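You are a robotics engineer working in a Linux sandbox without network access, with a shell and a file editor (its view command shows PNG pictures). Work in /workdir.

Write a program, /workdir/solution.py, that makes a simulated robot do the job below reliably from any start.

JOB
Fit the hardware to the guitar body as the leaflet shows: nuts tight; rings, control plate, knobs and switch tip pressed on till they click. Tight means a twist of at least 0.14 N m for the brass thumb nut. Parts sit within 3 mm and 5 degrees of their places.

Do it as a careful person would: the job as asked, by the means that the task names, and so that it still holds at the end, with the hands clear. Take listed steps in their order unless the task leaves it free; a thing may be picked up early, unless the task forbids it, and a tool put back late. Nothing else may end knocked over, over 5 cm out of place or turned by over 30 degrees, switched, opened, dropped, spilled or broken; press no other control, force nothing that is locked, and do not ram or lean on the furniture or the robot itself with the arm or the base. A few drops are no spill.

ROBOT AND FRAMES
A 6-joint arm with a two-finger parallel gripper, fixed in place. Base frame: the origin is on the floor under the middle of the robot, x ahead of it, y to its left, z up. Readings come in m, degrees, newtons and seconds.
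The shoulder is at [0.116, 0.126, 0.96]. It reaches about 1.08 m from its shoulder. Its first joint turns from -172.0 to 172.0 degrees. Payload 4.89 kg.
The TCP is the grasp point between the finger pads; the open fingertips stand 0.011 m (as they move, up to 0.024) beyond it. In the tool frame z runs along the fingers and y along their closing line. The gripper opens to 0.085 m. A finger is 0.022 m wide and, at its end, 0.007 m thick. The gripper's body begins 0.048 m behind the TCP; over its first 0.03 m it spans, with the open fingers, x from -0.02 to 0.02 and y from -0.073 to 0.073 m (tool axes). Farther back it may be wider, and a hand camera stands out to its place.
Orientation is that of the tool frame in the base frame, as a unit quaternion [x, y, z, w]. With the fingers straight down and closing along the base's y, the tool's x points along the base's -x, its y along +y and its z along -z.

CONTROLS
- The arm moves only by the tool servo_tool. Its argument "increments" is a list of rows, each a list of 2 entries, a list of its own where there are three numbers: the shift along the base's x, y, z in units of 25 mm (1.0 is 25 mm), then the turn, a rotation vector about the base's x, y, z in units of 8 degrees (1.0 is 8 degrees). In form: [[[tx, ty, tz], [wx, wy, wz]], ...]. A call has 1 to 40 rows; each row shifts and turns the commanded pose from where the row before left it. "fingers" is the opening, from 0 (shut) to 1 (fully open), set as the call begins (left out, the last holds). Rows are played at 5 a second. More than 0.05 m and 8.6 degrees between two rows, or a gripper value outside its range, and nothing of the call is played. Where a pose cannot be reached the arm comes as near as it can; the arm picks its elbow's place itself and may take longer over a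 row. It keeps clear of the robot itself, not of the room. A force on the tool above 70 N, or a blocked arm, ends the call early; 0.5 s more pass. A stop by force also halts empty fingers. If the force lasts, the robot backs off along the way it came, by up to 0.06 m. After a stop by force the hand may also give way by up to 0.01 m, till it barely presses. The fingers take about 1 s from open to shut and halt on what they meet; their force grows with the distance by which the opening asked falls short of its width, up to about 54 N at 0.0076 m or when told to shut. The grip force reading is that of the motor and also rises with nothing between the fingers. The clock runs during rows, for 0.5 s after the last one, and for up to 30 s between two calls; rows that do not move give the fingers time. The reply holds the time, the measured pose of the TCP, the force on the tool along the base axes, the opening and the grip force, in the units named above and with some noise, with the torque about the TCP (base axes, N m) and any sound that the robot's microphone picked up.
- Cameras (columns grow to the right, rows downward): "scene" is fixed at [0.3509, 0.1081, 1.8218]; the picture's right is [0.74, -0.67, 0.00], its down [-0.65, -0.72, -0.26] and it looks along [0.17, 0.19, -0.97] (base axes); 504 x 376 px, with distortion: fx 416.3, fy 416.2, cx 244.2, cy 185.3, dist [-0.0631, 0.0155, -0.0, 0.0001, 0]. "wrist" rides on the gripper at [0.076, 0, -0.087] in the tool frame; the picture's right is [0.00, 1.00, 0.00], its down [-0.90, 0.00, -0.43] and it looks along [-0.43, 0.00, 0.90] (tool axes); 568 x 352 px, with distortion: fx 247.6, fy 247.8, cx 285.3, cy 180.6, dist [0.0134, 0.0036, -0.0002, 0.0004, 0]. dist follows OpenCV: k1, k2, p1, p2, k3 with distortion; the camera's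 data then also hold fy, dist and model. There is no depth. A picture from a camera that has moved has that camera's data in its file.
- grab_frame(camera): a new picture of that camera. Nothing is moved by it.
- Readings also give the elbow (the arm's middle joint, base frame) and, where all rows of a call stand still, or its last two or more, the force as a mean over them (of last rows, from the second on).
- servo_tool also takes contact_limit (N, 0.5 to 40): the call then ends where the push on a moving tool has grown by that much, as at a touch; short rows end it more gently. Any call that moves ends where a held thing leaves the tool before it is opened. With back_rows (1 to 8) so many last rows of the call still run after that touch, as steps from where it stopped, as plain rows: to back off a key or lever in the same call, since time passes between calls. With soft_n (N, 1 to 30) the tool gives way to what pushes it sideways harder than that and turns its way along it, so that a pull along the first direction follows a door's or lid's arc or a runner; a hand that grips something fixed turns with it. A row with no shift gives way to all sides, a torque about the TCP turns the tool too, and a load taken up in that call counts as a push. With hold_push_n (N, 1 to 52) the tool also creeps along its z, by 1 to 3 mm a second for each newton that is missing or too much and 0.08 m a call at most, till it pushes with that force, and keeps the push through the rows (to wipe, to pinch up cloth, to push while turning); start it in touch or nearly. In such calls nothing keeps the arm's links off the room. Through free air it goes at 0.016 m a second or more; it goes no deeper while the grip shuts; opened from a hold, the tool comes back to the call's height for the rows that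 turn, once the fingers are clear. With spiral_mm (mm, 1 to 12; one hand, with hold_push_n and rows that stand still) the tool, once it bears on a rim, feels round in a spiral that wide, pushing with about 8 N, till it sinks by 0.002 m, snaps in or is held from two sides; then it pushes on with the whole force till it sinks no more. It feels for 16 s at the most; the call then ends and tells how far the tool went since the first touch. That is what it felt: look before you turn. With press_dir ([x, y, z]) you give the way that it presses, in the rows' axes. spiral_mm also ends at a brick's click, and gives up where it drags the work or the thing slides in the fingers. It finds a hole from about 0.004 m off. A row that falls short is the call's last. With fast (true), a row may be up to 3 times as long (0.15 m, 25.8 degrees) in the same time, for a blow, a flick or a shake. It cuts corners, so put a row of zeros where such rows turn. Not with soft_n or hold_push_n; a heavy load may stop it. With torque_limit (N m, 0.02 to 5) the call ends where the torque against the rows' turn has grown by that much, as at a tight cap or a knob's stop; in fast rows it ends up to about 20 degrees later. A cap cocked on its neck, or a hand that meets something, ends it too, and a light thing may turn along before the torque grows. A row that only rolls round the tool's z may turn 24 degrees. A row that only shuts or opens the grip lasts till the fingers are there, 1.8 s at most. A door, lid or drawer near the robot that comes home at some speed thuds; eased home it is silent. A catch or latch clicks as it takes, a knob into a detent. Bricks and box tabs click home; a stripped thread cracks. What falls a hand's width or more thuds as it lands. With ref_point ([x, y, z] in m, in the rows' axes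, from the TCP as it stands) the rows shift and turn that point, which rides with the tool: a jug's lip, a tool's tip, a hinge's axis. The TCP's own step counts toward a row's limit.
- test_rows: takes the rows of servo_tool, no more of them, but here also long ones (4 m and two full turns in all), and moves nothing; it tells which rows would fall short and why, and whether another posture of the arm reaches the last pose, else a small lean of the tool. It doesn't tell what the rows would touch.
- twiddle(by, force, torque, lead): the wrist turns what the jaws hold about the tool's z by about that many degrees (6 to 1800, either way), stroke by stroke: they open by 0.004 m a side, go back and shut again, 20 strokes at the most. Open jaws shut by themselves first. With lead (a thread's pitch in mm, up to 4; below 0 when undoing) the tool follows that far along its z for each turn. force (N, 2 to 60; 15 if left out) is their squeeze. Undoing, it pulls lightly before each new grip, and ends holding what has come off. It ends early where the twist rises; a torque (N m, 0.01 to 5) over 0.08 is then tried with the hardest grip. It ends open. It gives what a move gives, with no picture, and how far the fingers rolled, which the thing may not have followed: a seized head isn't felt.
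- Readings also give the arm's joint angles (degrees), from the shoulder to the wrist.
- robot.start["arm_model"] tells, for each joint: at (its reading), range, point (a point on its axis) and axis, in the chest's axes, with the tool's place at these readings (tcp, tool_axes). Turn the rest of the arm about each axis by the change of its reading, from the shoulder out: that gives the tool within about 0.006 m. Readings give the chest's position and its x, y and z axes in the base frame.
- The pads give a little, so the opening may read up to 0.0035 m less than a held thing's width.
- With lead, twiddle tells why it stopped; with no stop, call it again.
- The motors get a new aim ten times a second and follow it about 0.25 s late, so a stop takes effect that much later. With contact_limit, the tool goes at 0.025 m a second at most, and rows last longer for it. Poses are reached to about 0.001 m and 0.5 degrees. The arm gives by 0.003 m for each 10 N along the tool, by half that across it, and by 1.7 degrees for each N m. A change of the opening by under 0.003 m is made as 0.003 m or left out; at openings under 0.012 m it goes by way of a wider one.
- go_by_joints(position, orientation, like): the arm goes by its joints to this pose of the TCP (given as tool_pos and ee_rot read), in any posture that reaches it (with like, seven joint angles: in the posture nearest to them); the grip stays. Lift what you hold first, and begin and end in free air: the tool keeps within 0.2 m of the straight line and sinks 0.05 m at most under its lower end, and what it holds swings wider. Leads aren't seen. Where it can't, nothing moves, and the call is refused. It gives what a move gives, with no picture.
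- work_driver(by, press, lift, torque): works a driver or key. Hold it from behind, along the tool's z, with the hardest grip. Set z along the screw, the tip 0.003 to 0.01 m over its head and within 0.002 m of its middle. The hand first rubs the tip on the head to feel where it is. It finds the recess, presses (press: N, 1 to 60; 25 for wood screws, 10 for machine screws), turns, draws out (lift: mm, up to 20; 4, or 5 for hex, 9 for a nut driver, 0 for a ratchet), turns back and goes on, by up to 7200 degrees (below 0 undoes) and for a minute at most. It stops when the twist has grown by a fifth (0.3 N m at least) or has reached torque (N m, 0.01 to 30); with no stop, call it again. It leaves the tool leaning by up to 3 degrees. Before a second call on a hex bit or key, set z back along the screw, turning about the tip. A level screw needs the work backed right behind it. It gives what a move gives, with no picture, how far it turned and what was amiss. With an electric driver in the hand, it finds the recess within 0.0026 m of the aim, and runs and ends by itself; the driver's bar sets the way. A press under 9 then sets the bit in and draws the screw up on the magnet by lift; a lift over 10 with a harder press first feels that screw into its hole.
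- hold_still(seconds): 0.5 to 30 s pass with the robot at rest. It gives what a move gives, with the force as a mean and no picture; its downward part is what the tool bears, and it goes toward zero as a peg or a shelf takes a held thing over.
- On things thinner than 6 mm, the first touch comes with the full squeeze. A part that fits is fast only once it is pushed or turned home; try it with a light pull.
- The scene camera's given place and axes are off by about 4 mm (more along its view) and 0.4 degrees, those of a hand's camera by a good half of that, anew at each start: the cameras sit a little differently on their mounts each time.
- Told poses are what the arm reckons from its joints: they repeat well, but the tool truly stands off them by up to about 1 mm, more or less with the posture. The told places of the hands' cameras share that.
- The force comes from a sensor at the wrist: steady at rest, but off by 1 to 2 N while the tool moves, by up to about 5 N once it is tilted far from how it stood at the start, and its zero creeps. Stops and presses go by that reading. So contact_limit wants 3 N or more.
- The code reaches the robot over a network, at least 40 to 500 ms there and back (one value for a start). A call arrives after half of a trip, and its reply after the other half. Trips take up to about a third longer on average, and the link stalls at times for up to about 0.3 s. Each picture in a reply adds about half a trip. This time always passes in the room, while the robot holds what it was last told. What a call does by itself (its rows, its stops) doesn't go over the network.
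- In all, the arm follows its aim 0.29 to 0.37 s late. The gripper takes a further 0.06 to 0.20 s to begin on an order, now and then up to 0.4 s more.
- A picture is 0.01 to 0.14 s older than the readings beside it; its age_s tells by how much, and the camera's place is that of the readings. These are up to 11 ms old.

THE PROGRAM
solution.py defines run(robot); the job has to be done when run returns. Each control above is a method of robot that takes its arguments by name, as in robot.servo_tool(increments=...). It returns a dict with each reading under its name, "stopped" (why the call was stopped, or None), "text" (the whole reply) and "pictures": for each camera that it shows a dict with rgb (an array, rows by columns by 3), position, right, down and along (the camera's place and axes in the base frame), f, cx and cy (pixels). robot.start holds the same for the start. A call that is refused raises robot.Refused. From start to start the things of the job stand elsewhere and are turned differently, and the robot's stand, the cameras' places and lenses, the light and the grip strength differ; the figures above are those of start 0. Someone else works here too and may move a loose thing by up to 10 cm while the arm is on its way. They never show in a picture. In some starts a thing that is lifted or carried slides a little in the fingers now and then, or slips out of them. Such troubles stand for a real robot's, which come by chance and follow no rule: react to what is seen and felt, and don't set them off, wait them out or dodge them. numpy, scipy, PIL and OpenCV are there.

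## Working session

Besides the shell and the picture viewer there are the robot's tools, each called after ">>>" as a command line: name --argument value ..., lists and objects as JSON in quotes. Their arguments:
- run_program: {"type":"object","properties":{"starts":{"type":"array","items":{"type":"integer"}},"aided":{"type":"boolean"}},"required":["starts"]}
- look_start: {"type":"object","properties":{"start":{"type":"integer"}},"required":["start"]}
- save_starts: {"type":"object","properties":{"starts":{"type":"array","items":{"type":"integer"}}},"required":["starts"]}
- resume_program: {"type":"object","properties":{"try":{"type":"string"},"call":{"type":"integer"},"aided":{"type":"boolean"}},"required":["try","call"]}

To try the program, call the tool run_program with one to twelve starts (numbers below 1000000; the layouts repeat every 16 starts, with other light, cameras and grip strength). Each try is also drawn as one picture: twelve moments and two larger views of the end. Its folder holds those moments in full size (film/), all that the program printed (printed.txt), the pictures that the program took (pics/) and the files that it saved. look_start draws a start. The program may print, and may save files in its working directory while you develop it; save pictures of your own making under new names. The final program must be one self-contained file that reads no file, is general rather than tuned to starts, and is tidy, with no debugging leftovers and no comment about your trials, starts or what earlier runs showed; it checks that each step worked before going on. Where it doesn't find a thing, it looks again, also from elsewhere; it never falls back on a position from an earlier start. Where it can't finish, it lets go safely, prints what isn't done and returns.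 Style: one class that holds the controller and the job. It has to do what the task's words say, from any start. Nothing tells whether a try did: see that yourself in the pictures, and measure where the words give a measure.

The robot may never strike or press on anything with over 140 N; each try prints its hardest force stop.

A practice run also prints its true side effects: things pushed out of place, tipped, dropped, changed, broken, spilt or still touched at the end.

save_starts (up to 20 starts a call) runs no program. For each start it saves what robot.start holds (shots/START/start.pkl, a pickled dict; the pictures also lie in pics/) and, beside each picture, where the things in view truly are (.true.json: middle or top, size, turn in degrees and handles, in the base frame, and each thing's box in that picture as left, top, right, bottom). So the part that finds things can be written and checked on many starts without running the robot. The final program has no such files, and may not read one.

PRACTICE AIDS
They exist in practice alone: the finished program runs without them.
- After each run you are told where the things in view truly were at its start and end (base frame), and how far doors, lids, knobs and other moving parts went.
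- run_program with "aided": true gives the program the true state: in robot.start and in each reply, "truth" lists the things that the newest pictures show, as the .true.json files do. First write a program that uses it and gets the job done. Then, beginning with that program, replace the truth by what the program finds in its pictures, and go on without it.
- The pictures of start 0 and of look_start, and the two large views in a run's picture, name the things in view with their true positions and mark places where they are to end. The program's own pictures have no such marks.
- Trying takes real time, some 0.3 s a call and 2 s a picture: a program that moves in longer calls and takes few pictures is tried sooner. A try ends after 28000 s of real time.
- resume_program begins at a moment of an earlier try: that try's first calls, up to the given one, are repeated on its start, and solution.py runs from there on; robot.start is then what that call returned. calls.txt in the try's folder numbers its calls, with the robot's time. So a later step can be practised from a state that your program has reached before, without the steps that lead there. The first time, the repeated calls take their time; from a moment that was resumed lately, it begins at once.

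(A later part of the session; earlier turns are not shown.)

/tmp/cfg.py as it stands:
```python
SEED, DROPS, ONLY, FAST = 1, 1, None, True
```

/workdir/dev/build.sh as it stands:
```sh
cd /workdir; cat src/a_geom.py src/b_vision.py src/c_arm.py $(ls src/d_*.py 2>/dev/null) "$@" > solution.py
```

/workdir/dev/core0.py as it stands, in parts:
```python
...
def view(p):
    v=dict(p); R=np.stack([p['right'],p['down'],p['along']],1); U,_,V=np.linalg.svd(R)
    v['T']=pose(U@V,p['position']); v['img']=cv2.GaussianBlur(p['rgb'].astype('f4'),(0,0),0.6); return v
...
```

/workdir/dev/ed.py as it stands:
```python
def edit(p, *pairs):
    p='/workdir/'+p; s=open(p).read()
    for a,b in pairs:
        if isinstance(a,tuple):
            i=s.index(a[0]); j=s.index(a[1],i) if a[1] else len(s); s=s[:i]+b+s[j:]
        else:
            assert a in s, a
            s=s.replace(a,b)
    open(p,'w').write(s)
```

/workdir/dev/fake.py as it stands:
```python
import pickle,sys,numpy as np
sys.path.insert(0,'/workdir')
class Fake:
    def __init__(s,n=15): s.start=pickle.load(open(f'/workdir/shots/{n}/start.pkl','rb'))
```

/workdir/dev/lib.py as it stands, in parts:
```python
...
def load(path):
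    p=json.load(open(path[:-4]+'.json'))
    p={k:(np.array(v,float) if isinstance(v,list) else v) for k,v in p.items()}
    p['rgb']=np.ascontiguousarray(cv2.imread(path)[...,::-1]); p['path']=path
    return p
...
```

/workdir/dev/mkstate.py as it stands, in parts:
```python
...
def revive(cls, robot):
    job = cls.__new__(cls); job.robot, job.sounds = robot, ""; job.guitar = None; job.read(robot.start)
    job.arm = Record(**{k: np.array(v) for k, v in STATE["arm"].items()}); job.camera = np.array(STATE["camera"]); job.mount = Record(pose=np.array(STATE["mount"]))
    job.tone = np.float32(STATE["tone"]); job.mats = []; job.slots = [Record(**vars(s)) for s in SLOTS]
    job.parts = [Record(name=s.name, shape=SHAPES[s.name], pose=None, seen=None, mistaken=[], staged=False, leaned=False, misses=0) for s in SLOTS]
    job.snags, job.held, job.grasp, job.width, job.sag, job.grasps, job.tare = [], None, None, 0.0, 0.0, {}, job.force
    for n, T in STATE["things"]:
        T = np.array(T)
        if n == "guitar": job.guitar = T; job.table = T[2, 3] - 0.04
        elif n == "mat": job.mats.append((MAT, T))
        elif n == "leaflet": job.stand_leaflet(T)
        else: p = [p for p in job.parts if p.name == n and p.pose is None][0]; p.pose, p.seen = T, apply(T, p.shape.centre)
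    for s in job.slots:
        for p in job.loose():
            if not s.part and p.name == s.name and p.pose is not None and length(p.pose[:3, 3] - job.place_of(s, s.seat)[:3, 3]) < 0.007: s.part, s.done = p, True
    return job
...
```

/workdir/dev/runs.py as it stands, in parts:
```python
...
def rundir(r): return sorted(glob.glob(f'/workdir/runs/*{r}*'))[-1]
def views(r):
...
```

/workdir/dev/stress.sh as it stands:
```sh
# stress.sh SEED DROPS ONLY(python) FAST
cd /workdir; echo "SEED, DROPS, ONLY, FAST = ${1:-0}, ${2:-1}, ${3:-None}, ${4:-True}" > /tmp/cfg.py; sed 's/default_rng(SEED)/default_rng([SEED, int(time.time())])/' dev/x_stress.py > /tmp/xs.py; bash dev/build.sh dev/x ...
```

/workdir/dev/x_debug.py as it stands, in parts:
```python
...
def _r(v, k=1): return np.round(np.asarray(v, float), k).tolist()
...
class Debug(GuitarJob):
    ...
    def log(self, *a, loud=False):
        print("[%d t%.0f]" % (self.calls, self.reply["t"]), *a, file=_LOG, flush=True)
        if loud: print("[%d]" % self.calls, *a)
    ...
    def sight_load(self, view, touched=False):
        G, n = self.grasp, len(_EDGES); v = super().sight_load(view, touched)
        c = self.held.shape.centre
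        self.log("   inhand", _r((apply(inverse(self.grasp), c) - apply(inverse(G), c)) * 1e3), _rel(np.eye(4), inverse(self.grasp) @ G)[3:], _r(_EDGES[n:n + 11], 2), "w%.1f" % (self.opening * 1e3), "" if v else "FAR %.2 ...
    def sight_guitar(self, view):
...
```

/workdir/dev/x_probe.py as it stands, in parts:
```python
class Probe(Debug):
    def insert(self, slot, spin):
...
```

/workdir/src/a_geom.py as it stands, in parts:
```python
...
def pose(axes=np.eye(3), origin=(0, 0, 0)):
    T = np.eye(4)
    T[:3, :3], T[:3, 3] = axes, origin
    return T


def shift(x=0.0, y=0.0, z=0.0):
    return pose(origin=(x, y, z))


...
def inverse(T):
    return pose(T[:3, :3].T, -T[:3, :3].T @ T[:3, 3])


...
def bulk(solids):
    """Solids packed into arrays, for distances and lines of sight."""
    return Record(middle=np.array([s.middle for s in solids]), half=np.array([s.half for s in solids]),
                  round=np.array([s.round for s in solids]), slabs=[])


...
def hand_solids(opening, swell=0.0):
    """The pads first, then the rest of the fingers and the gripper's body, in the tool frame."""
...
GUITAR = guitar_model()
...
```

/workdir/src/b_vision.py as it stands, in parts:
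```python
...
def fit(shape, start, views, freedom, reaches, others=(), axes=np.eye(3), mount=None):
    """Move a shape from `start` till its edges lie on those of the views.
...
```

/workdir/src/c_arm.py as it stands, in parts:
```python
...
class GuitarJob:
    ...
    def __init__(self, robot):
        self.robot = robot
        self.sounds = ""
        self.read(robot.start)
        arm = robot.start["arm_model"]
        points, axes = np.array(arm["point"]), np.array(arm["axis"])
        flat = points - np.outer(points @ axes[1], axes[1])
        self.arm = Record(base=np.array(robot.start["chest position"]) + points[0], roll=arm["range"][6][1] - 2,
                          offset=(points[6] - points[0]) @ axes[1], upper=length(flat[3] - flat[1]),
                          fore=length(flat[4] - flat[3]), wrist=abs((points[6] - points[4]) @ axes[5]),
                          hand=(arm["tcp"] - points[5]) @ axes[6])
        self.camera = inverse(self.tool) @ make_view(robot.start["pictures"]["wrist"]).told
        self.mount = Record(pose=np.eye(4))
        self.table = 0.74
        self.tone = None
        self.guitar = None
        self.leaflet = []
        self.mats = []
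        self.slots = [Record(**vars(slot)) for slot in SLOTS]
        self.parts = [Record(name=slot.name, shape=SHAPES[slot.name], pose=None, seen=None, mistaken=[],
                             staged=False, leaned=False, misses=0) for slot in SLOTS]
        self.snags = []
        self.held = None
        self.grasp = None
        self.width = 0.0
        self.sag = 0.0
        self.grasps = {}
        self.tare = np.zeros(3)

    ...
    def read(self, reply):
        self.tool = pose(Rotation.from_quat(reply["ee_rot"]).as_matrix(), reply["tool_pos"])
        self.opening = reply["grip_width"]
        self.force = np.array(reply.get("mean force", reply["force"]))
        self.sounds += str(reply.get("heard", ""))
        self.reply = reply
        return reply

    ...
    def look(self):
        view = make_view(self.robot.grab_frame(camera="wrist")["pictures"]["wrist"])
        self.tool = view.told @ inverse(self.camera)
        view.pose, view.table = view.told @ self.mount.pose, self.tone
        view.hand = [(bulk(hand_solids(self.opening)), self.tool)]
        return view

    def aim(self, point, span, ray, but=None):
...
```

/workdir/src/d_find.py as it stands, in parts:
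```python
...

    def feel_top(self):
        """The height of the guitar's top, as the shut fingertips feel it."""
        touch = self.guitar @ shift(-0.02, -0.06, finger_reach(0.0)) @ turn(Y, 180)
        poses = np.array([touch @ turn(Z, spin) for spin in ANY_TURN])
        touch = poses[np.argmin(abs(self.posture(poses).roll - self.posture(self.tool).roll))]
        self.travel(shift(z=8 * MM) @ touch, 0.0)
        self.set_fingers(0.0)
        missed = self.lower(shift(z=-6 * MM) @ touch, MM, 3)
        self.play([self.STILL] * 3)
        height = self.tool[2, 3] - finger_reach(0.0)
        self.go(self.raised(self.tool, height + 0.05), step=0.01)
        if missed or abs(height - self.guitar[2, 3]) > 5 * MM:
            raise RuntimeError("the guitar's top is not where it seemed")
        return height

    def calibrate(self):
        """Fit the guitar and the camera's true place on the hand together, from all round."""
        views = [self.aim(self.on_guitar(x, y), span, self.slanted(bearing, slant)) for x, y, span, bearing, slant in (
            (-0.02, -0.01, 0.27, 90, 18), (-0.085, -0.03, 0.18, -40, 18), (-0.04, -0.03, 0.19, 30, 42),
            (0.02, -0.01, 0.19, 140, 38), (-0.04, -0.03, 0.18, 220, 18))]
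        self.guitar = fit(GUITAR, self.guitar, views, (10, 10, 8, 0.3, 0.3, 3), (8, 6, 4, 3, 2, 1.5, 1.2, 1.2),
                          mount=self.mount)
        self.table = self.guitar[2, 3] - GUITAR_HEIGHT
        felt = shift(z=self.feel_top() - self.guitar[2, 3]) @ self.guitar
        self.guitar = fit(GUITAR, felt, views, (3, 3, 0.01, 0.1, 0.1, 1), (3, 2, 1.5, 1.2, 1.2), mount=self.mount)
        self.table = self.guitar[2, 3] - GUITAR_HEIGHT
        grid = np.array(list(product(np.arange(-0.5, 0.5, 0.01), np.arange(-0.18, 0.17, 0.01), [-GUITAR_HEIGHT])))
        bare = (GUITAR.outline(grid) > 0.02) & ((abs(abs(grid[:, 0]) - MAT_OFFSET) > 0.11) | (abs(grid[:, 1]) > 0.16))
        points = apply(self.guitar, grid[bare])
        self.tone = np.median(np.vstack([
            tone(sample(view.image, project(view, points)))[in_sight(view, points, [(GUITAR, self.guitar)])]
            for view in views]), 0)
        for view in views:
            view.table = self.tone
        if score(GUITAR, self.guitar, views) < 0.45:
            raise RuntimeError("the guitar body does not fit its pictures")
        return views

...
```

```bash
cd /workdir && cat > dev/t9.py <<'E'
import sys; sys.path.insert(0,'/workdir/dev')
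from runs import *
rows,G0,C=pickle.load(open(rundir('036')+'/rows.pkl','rb')); np.set_printoptions(precision=2,suppress=True,sign=' ',floatmode='fixed')
for tag,tool,told,G,t in rows:
    true=G0@inverse(G)@told   # camera per the picture
    print(tag.ljust(6),'%4.0f'%t,'cam-true',(told-true)[:3,3]*1e3,'tool-true',(tool@C-true)[:3,3]*1e3,'tool-cam',(tool@C-told)[:3,3]*1e3,'true',(true-rows[0][2])[:3,3]*1e3)
E
python3 dev/t9.py
```

```text
first    40 cam-true [-0.19 -0.26  0.31] tool-true [-1.94  0.06  0.09] tool-cam [-1.76  0.32 -0.23] true [ 0.19  0.26 -0.31]
still    43 cam-true [-0.13 -0.27  0.32] tool-true [-1.98  0.05  0.09] tool-cam [-1.86  0.32 -0.23] true [ 0.23  0.27 -0.22]
still    46 cam-true [-0.13 -0.27  0.31] tool-true [-1.92  0.21  0.05] tool-cam [-1.79  0.48 -0.27] true [ 0.23  0.27 -0.21]
still    49 cam-true [-0.14 -0.28  0.24] tool-true [-1.93  0.20  0.07] tool-cam [-1.79  0.48 -0.17] true [ 0.24  0.28 -0.24]
swing    50 cam-true [-0.18 -0.31  0.31] tool-true [-1.93  0.11  0.09] tool-cam [-1.76  0.42 -0.23] true [ 0.48  0.51 -0.51]
swing    52 cam-true [-0.19 -0.28  0.31] tool-true [-1.94  0.14  0.09] tool-cam [-1.76  0.42 -0.23] true [ 0.59  0.58 -0.31]
swing    54 cam-true [-0.15 -0.28  0.32] tool-true [-1.90  0.14  0.09] tool-cam [-1.76  0.42 -0.23] true [ 0.65  0.68 -0.22]
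swing    55 cam-true [-0.18 -0.32  0.28] tool-true [-1.93  0.10  0.05] tool-cam [-1.76  0.42 -0.23] true [ 0.58  0.62 -0.58]
swing    57 cam-true [-0.21 -0.28  0.28] tool-true [-1.96  0.14  0.06] tool-cam [-1.76  0.42 -0.23] true [ 0.31  0.38 -0.58]
swing    58 cam-true [-0.21 -0.27  0.29] tool-true [-1.96  0.05  0.07] tool-cam [-1.76  0.32 -0.23] true [ 0.61  0.67 -0.59]
swing    60 cam-true [-0.17 -0.26  0.26] tool-true [-1.93  0.06  0.03] tool-cam [-1.76  0.32 -0.23] true [ 0.47  0.56 -0.26]
swing    62 cam-true [-0.26 -0.26  0.22] tool-true [-2.01  0.16 -0.00] tool-cam [-1.76  0.42 -0.23] true [ 0.36  0.46 -0.42]
swing    63 cam-true [-0.16 -0.26  0.21] tool-true [-2.02  0.16 -0.02] tool-cam [-1.86  0.42 -0.23] true [ 0.46  0.56 -0.41]
swing    65 cam-true [-0.28 -0.22  0.25] tool-true [-2.04  0.20  0.02] tool-cam [-1.76  0.42 -0.23] true [ 0.18  0.32 -0.45]
z10      67 cam-true [-0.09 -0.03 -0.07] tool-true [-1.95  0.09  0.01] tool-cam [-1.86  0.12  0.07] true [ 0.49 -0.17  9.97]
z10      68 cam-true [-0.19 -0.13 -0.10] tool-true [-1.84  0.19  0.07] tool-cam [-1.66  0.32  0.17] true [ 1.19  0.33 -0.60]
z10      70 cam-true [-0.19 -0.14 -0.02] tool-true [-1.93  0.19  0.19] tool-cam [-1.74  0.33  0.21] true [ 0.59 -0.86  8.92]
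z10      71 cam-true [-0.03 -0.18  0.18] tool-true [-1.93  0.41  0.06] tool-cam [-1.90  0.59 -0.12] true [ 0.83  0.38 -0.78]
z10      73 cam-true [-0.23 -0.05 -0.03] tool-true [-2.09  0.17  0.15] tool-cam [-1.86  0.22  0.17] true [  0.73   0.35  10.53]
z10      74 cam-true [-0.14 -0.04  0.25] tool-true [-1.99  0.09  0.15] tool-cam [-1.84  0.13 -0.09] true [ 1.04 -0.26 -0.75]
z10      76 cam-true [ 0.01 -0.13  0.17] tool-true [-1.84 -0.01  0.05] tool-cam [-1.86  0.12 -0.13] true [ 0.59  0.33  9.53]
z10      77 cam-true [-0.23 -0.30 -0.02] tool-true [-1.89  0.32 -0.14] tool-cam [-1.66  0.62 -0.13] true [-0.17 -0.40 -0.78]
far      82 cam-true [-0.17 -0.05  0.19] tool-true [-1.93  0.35  0.21] tool-cam [-1.77  0.40  0.02] true [-0.03 -1.15  0.11]
far      87 cam-true [-0.29 -0.22 -0.03] tool-true [-1.98  0.39  0.14] tool-cam [-1.69  0.61  0.17] true [ 1.09 -0.38 -0.77]
far      91 cam-true [-0.26 -0.24 -0.04] tool-true [-2.14  0.35  0.03] tool-cam [-1.88  0.59  0.06] true [ 0.36  0.24 -1.26]
far      96 cam-true [-0.07 -0.28  0.25] tool-true [-1.95  0.24  0.07] tool-cam [-1.88  0.51 -0.17] true [ 1.07 -0.42 -0.45]
far     100 cam-true [-0.18  0.04  0.21] tool-true [-2.26  0.14  0.13] tool-cam [-2.08  0.10 -0.08] true [ 0.28  0.66 -0.31]
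far     105 cam-true [-0.33 -0.16 -0.07] tool-true [-2.15  0.19 -0.15] tool-cam [-1.82  0.36 -0.08] true [ 0.33 -0.34 -0.43]
far     110 cam-true [-0.17 -0.07  0.16] tool-true [-2.00  0.32  0.22] tool-cam [-1.83  0.38  0.06] true [ 1.07 -0.23 -1.36]
far     114 cam-true [-0.29 -0.06  0.26] tool-true [-2.02  0.33  0.06] tool-cam [-1.73  0.39 -0.20] true [ 0.29 -0.74  0.14]
```

```bash
cd /workdir
cat > /tmp/e.py <<'E'
import sys; sys.path.insert(0,'/workdir/dev')
from ed import edit
edit('src/c_arm.py',
("""        self.sounds = ""
        self.read(robot.start)
""","""        self.sounds = ""
        self.offset = np.zeros(3)
        self.read(robot.start)
"""),
("""        self.tool = pose(Rotation.from_quat(reply["ee_rot"]).as_matrix(), reply["tool_pos"])
""","""        self.reading = pose(Rotation.from_quat(reply["ee_rot"]).as_matrix(), reply["tool_pos"])
        self.tool = shift(*self.offset) @ self.reading
"""),
("""        self.tool = view.told @ inverse(self.camera)
        view.pose, view.table = view.told @ self.mount.pose, self.tone
        view.hand = [(bulk(hand_solids(self.opening)), self.tool)]
        return view
""","""        self.refer_to(view)
        view.pose, view.table, view.reading = view.told @ self.mount.pose, self.tone, self.reading
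        view.hand = [(bulk(hand_solids(self.opening)), self.tool)]
        return view

    def refer_to(self, view):
        \"\"\"Take the tool's pose from that of the camera; the arm's own readings stand a little off it.\"\"\"
        self.tool = view.told @ inverse(self.camera)
        self.offset = (self.tool - self.reading)[:3, 3]

    def place_camera(self, views):
        \"\"\"Tell the camera's place on the hand from that offset, by views with the hand turned in different ways.\"\"\"
        slopes = [np.hstack([view.reading[:3, :3], np.eye(3)]) for view in views] + [0.4 * np.eye(6)[3:]]
        places = [(view.told - view.reading)[:3, 3] for view in views] + [np.zeros(3)]
        self.camera[:3, 3] = np.linalg.lstsq(np.vstack(slopes), np.concatenate(places), rcond=None)[0][:3]
        self.refer_to(views[-1])
"""))
edit('src/d_find.py',
("""        self.guitar = fit(GUITAR, self.guitar, views, (10, 10, 8,""","""        self.place_camera(views)
        self.guitar = fit(GUITAR, self.guitar, views, (10, 10, 8,"""))
edit('dev/x_debug.py',
('''    def feel_top(self):''','''    def place_camera(self, views):
        c = self.camera.copy(); super().place_camera(views)
        self.log("camera", _r(c[:3, 3] * 1e3), "->", _r(self.camera[:3, 3] * 1e3), "offsets", [_r((v.told @ inverse(self.camera) - v.reading)[:3, 3] * 1e3) for v in views])
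    def feel_top(self):'''),
('''"w%.1f" % (self.opening * 1e3), "" if v else''','''"w%.1f" % (self.opening * 1e3), "d", _r(self.offset * 1e3), "" if v else'''))
edit('dev/mkstate.py',("job.guitar = None; job.read","job.guitar = None; job.offset = np.zeros(3); job.read"))
E
python3 /tmp/e.py && bash dev/build.sh dev/x_debug.py && python3 -c "import solution"
```

```text
(no output)
```

>>> run_program --starts '[9,15]'

```text
start 9: the program ran to its end; ended at 1615 s after 652 calls; force stops 0; side effects: none; picture: runs/037_start9/film.png
truly, at the start (base frame, m): guitar body middle [0.615, 0.523, 0.773], turned -45.0 degrees; maple pickup middle [0.828, 0.391, 0.762], turned -42.0 degrees; walnut pickup middle [0.981, 0.32, 0.753], turned 156.0 degrees; bridge middle [0.392, 0.838, 0.756], turned -127.0 degrees; tailpiece middle [0.43, 0.776, 0.755], turned -45.0 degrees; pickup ring middle [0.741, 0.295, 0.753], turned -42.0 degrees; pickup ring middle [0.801, 0.241, 0.753], turned -42.0 degrees; brass thumb nut middle [0.476, 0.675, 0.746], turned 46.0 degrees; brass thumb nut middle [0.535, 0.771, 0.748], turned -20.0 degrees; control plate middle [0.364, 0.711, 0.764], turned -45.0 degrees; wooden knob middle [0.284, 0.764, 0.748], turned 93.0 degrees; wooden knob middle [0.364, 0.576, 0.748], turned 107.0 degrees; switch tip middle [0.342, 0.791, 0.755], turned 144.0 degrees; pickup board middle [0.808, 0.309, 0.744], turned -42.0 degrees
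truly, at the end (base frame, m): guitar body middle [0.615, 0.522, 0.773], turned -45.0 degrees; maple pickup middle [0.661, 0.477, 0.781], turned -45.0 degrees; walnut pickup middle [0.609, 0.53, 0.781], turned -45.0 degrees; bridge middle [0.573, 0.567, 0.791], turned 135.0 degrees; tailpiece middle [0.538, 0.6, 0.788], turned -46.0 degrees; pickup ring middle [0.609, 0.53, 0.785], turned 135.0 degrees; pickup ring middle [0.661, 0.477, 0.785], turned 135.0 degrees; brass thumb nut middle [0.509, 0.572, 0.8], turned -19.0 degrees; brass thumb nut middle [0.568, 0.629, 0.8], turned 86.0 degrees; control plate middle [0.501, 0.502, 0.784], turned -45.0 degrees; wooden knob middle [0.501, 0.502, 0.793], turned -6.0 degrees; wooden knob middle [0.476, 0.527, 0.793], turned 97.0 degrees; switch tip middle [0.527, 0.476, 0.794], turned -52.0 degrees; hardware board middle [0.382, 0.728, 0.744], turned -45.0 degrees; guitar leaflet middle [0.824, 0.728, 0.873], turned -48.0 degrees; pickup board middle [0.808, 0.309, 0.744], turned -42.0 degrees
Trouble: the switch tip has slipped out of the fingers
[442] HUNT switch tip 0
Trouble: the knob has slipped out of the fingers
[528] HUNT knob 0
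All the hardware is fitted.
[652] end t1615 cpu 136

start 15: the program ran to its end; ended at 1414 s after 561 calls; force stops 0; side effects: none; picture: runs/037_start15/film.png
truly, at the start (base frame, m): guitar body middle [0.589, 0.441, 0.773], turned -45.0 degrees; maple pickup middle [0.848, 0.24, 0.762], turned 139.0 degrees; walnut pickup middle [0.867, 0.149, 0.762], turned -136.0 degrees; bridge middle [0.366, 0.705, 0.756], turned -45.0 degrees; tailpiece middle [0.395, 0.67, 0.755], turned -45.0 degrees; pickup ring middle [0.717, 0.169, 0.753], turned -52.0 degrees; pickup ring middle [0.766, 0.106, 0.753], turned -52.0 degrees; brass thumb nut middle [0.445, 0.616, 0.755], turned -176.0 degrees; brass thumb nut middle [0.462, 0.752, 0.746], turned -22.0 degrees; control plate middle [0.329, 0.605, 0.764], turned -45.0 degrees; wooden knob middle [0.252, 0.515, 0.748], turned -5.0 degrees; wooden knob middle [0.322, 0.539, 0.757], turned 113.0 degrees; switch tip middle [0.332, 0.477, 0.746], turned -153.0 degrees
truly, at the end (base frame, m): guitar body middle [0.589, 0.441, 0.773], turned -45.0 degrees; maple pickup middle [0.636, 0.397, 0.781], turned 135.0 degrees; walnut pickup middle [0.583, 0.449, 0.781], turned 135.0 degrees; bridge middle [0.546, 0.485, 0.791], turned -45.0 degrees; tailpiece middle [0.512, 0.519, 0.788], turned -45.0 degrees; pickup ring middle [0.635, 0.397, 0.785], turned -45.0 degrees; pickup ring middle [0.583, 0.449, 0.785], turned -45.0 degrees; brass thumb nut middle [0.483, 0.49, 0.8], turned 150.0 degrees; brass thumb nut middle [0.54, 0.548, 0.8], turned -44.0 degrees; control plate middle [0.476, 0.42, 0.784], turned -45.0 degrees; wooden knob middle [0.45, 0.445, 0.793], turned -16.0 degrees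; wooden knob middle [0.476, 0.42, 0.793], turned 98.0 degrees; switch tip middle [0.501, 0.394, 0.794], turned 65.0 degrees; hardware board middle [0.346, 0.622, 0.744], turned -45.0 degrees; guitar leaflet middle [0.783, 0.632, 0.873], turned -48.0 degrees
[139] HUNT ring 0
All the hardware is fitted.
[561] end t1414 cpu 128
```

```bash
cd /workdir; for r in 037_start9 037_start15; do grep -E "camera|felt" runs/$r/log.txt | cut -c1-220; awk '/insert /{on=1; printf "%s ", $4} on&&/inhand/&&!f{printf "%s %s %s ", $4,$5,$6; f=1} on&&/lower|push/{sub(/.*->/,""); sub(/.*press_dir/,"SPIRAL"); printf "%s", $0} /inspect|TROUBLE/{if(on){sub(/.*inspect/,""); print $0}; on=0; f=0}' runs/$r/log.txt | cut -c1-230; done
```

```text
[13 t27] camera [74.8, 0.2, -87.4] -> [75.7, 0.0, -87.5] offsets [[1.2, 0.1, -0.3], [1.5, 0.4, -0.4], [1.0, 0.1, -0.2], [1.1, 0.0, -0.3], [1.3, -0.1, -0.4]]
[18 t38] felt -1.1 0.78 [1.8, -1.0, 2.9, -0.1, 0.2, 0.1]
walnut [0.2, -0.1, 0.1]  [0.1, 0.4, -12.0, 0.2, -0.3] touch F [-0.6, -0.4, 2.1] walnut pickup True 0.73 [-0.3, 0.3, -11.6, -0.3, -0.9, 0.1]
maple [0.0, -0.1, 0.0]  [0.6, 0.5, -2.6, 0.1, -0.1] touch F [-0.5, -0.9, 0.2]SPIRAL': [0, 0, -1]} [3.2, -1.8, -12.7, 0.1, 0.4] F [-0.0, -1.7, 7.0] maple pickup True 0.66 [0.8, -0.1, -12.4, 0.0, 0.0, 0.1]
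ring [-0.3, -0.1, -0.2]  [0.0, -0.1, 1.7, -0.2, -0.5] touch F [0.2, -0.1, 0.9] ring True 0.91 [-0.1, -0.2, 1.8, -0.0, -0.2, -0.2]
ring [-0.2, -0.1, 0.1]  [0.2, 0.4, 1.2, -0.1, 0.2] free F [-1.1, -0.1, 3.4] ring True 0.90 [0.5, -0.4, 1.8, -0.1, -0.2, -0.1]
tailpiece [-0.0, -0.1, 0.2]  [0.0, 0.3, 2.1, 0.1, -0.2] free F [-1.6, -1.1, 4.5] tailpiece True 0.70 [0.8, -0.4, 1.9, -0.0, -2.4, -0.4]
bridge [-0.3, 0.1, -0.2]  [-0.2, 0.7, 4.1, 0.5, -0.1] touch F [-0.6, -0.8, 0.8] bridge True 0.67 [0.2, 0.6, 4.1, 0.0, -0.6, 0.1]
nut [-0.1, -0.1, -0.0]  [-0.2, 0.1, 20.0, 0.1, 0.2] touch F [-0.1, -0.6, 0.8] nut True 0.64 [0.1, -0.3, 19.7, -1.0, 0.4, -0.0]
nut [-0.1, -0.1, -0.0]  [-0.2, 0.1, 20.2, -0.1, -0.3] touch F [-0.5, 0.5, 0.3] nut True 0.59 [-0.3, -0.4, 19.9, -0.5, -0.3, -0.0]
control [0.3, -0.2, 0.1]  [0.2, 0.5, -7.1, 0.0, 0.1] free F [1.6, 1.5, 1.1] control plate True 0.74 [0.4, 0.2, -9.5, 0.0, -1.0, -0.0]
switch [-0.0, -0.1, 0.0]  [0.5, -0.1, 9.8, -0.1, 0.2] touch F [0.5, 0.2, 1.2] switch tip True 0.57 [0.3, -0.4, 9.5, 0.2, -0.0, 0.0]
knob [526 t1368] TROUBLE the knob has slipped out of the fingers
knob [-0.4, -0.0, -0.1]  [-0.6, 0.7, 5.3, 0.2, 0.1] free F [-0.6, 0.0, 2.8] knob True 0.75 [0.0, -0.2, 5.8, -1.1, -0.7, 0.0]
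knob [-0.1, 0.0, -0.0]  [0.0, 0.1, 5.7, 0.4, 0.0] free F [0.4, -0.0, 2.0] knob True 0.67 [0.6, -0.3, 6.0, -1.0, 0.0, 0.0]
[13 t30] camera [76.3, 0.5, -87.5] -> [75.7, -0.2, -87.2] offsets [[-0.6, 0.5, 0.4], [-0.9, 0.5, 0.2], [-0.6, 0.6, 0.4], [-0.8, 0.6, 0.2], [-0.8, 0.8, 0.5]]
[18 t41] felt 0.4 0.7796 [2.1, 1.5, 1.8, -0.2, -0.2, 0.0]
walnut [0.1, -0.1, 0.1]  [-0.0, 0.0, -11.9, 0.2, 0.3] touch F [0.0, 0.0, 1.7] walnut pickup True 0.54 [-0.4, 0.6, -11.6, -0.2, -0.5, -0.4]
maple [0.1, 0.1, 0.1]  [0.2, 0.2, -12.0, 0.2, -0.0] free F [-0.4, -0.8, 4.8] maple pickup True 0.49 [-0.4, 0.2, -11.9, -0.6, 0.0, -0.7]
ring [-0.3, 0.2, -0.5]  [0.3, 0.5, 1.3, -0.2, 0.1] free F [-0.9, -0.5, 4.6] ring True 0.87 [-0.1, -0.2, 1.6, -0.1, -0.3, -0.3]
ring [0.2, 0.2, -0.2]  [-0.2, 0.4, 1.4, 0.3, 0.5] free F [0.1, -0.4, 3.0] ring True 0.85 [-0.1, -0.0, 1.2, 0.0, -0.3, 0.0]
tailpiece [-0.2, 0.1, 0.2]  [0.3, 0.1, 2.1, -0.1, -0.4] touch F [-0.8, -0.2, 1.3] tailpiece True 0.61 [0.7, 0.5, 1.2, 0.2, -2.7, 0.1]
bridge [-0.0, 0.3, -0.0]  [-0.2, 0.1, 3.7, 0.3, 0.2] touch F [-0.6, -0.2, 0.8] bridge True 0.66 [0.4, 0.1, 3.8, 0.2, -1.0, -0.0]
nut [-0.1, 0.1, -0.0]  [-0.3, -0.2, 20.1, 0.2, -0.0] touch F [0.1, -0.7, 0.7] nut True 0.59 [-0.0, 0.1, 19.3, -0.4, -1.0, -0.0]
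nut [-0.0, -0.0, -0.0]  [-0.1, -0.5, 20.4, -0.2, -0.1] touch F [-1.3, 0.6, -0.3] nut True 0.57 [-0.4, 0.2, 19.3, -0.3, -1.0, 0.0]
control [-0.1, -0.1, -0.0]  [-0.0, 0.8, -1.6, -0.1, -0.2] touch F [1.1, -0.1, 1.2]SPIRAL': [0, 0, -1]} [-0.0, 0.7, -7.9, 0.2, 0.1] F [0.2, -2.1, 7.9] control plate True 0.74 [0.0, -0.2, -10.2, 0.1, -0.4, -0.5]
switch [0.4, 0.1, 0.1]  [0.8, -0.2, 10.3, -0.1, -0.2] free F [2.8, 0.5, 1.4] switch tip True 0.48 [-0.0, 0.5, 9.8, -0.1, 0.0, -0.0]
knob [0.1, 0.3, -0.1]  [0.0, 0.7, 5.6, -0.1, 0.2] free F [-0.4, -0.1, 2.6] knob True 0.59 [0.5, -0.0, 5.6, -0.8, -0.2, 0.0]
knob [-0.2, 0.0, -0.1]  [-0.5, 0.5, 5.9, -0.2, -0.3] touch F [-0.2, -0.7, 1.6] knob True 0.65 [0.2, 0.4, 5.2, -0.8, -0.2, -0.0]
```

```bash
cd /workdir && ls && wc -l src/*.py && cat dev/build.sh dev/stress.sh dev/drops.sh && cat dev/x_stress.py
```

```text
dev
log.txt
pics
runs
shots
solution.py
src
start0
  446 src/a_geom.py
  267 src/b_vision.py
  313 src/c_arm.py
  280 src/d_find.py
  218 src/d_grasp.py
  268 src/d_job.py
 1792 total
cd /workdir; cat src/a_geom.py src/b_vision.py src/c_arm.py $(ls src/d_*.py 2>/dev/null) "$@" > solution.py
# stress.sh SEED DROPS ONLY(python) FAST
cd /workdir; echo "SEED, DROPS, ONLY, FAST = ${1:-0}, ${2:-1}, ${3:-None}, ${4:-True}" > /tmp/cfg.py; sed 's/default_rng(SEED)/default_rng([SEED, int(time.time())])/' dev/x_stress.py > /tmp/xs.py; bash dev/build.sh dev/x_debug.py /tmp/cfg.py /tmp/xs.py; python3 -c "import solution"
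#!/bin/bash
# what followed each drop
for r in "$@"; do echo "--- $r"; grep -E "DROP|TROUBLE|HUNT|SHOVE|GAVE|   close|\] pick |\] done|FAR|Error|end t|force on|thud" runs/$r/log.txt | python3 -c "
import sys,re
on=False; out=''
for l in sys.stdin:
    m=re.match(r'\[(\d+) t\d+\]\s+(.*)',l) or ['','','CRASH']; c,t=m[1],m[2]
    if t.startswith('DROP') or (not on and re.match('TROUBLE|SHOVE|GAVE|HUNT|.*FAR|.*force on',t)):
        if out: print(out)
        on=True; out=c+' '+(re.sub(r'\.\d','',t.split(' row')[0])[:90])+':'; continue
    if not on: continue
    if t.startswith('close'): m=re.search(r'(\S+) (\[.*\] t\d+|None)',t); out+=' c%s(%s)'%(m[1][1:],m[2].split()[-1])
    elif t.startswith('pick'): out+=' P'+re.search(r'tilt (\S+)',t)[1]+'s'*('shallow' in t)
    elif t.startswith('TROUBLE'): out+='' if 'slipped' in t else ' !%s[%s]'%(c,' '.join(t.split()[-3:]))
    elif t.startswith('done'): print(out,'OK'); out=''; on=False
    elif t.startswith('GAVE'): print(out,'GAVE UP',c); out=''; on=False
    else: out+=' '+('FORCE '+c if 'force on' in t else t.split()[0] if t.split()[0].isupper() else t[-20:])
print(out)
"; done


# ================= development only: forced drops =================
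_RNG = np.random.default_rng(SEED)
class Stress(Debug):
    armed = None; dropped = {}
    def pick(self, part, plan, views):
        super().pick(part, plan, views)
        n = self.dropped.get(id(self.slot), 0)
        self.armed = _RNG.uniform(0, 1) if n < DROPS and (ONLY is None or part.name in ONLY) else None
    def move(self, *goals, step=0.04, **options):
        if self.held and self.armed is not None and not options:
            poses = self.way(self.tool, goals, step)
            rows = [self.row(b[:3, 3] - a[:3, 3], rotation_between(a, b)) for a, b in zip([self.tool] + poses, poses)] + [self.STILL]
            late = self.armed > 0.8
            if len(goals) > 1 and not late or len(goals) == 1 and late:
                moving = [k for k, r in enumerate(rows) if np.abs(r[0]).max() > 0.1 or np.abs(r[1]).max() > 0.2] or [0]
                k = moving[min(int(self.armed / 0.8 * len(moving)), len(moving) - 1)] if not late else 0
                self.armed = None; self.dropped[id(self.slot)] = self.dropped.get(id(self.slot), 0) + 1
                if k: self.play(rows[:k])
                self.log("DROP", self.held.name, self.body(self.tool @ inverse(self.grasp)), "row", k, "of", len(rows))
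                self.read(self.robot.servo_tool(increments=rows[k:k + 3], fingers=min((self.width + 7 * MM) / self.FULL_OPENING, 1)))
                self.play([self.STILL] * 4, fingers=max(self.width - self.SQUEEZE, 0) / self.FULL_OPENING)
                return False if self.reply["stopped"] else super().move(*goals[-2:], step=step)
        return super().move(*goals, step=step, **options)
    def tighten(self, slot):
        if not FAST: return super().tighten(slot)
    def do(self):
        self.persist(2, self.survey)
        for slot in self.slots:
            if not self.persist(9, self.fill, slot):
                self.log("GAVE UP", slot.name, loud=True)
                if slot.name == "control plate": break
        self.attempt(self.go, self.raised(self.tool, self.table + 0.25))
Debug.attempt = lambda self, step, *a: _quiet(self, step, *a)
def _quiet(self, step, *a):
    try: return bool(step(*a))
    except (RuntimeError, self.robot.Refused) as e:
        if step.__name__ != "fill": self.log("TROUBLE in", step.__name__, e, loud=True)
_log = Debug.log
Debug.log = lambda self, *a, loud=False: _log(self, *a, loud=loud and not str(a[0]).startswith(("HUNT", "inspect")))
Debug = Stress
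```

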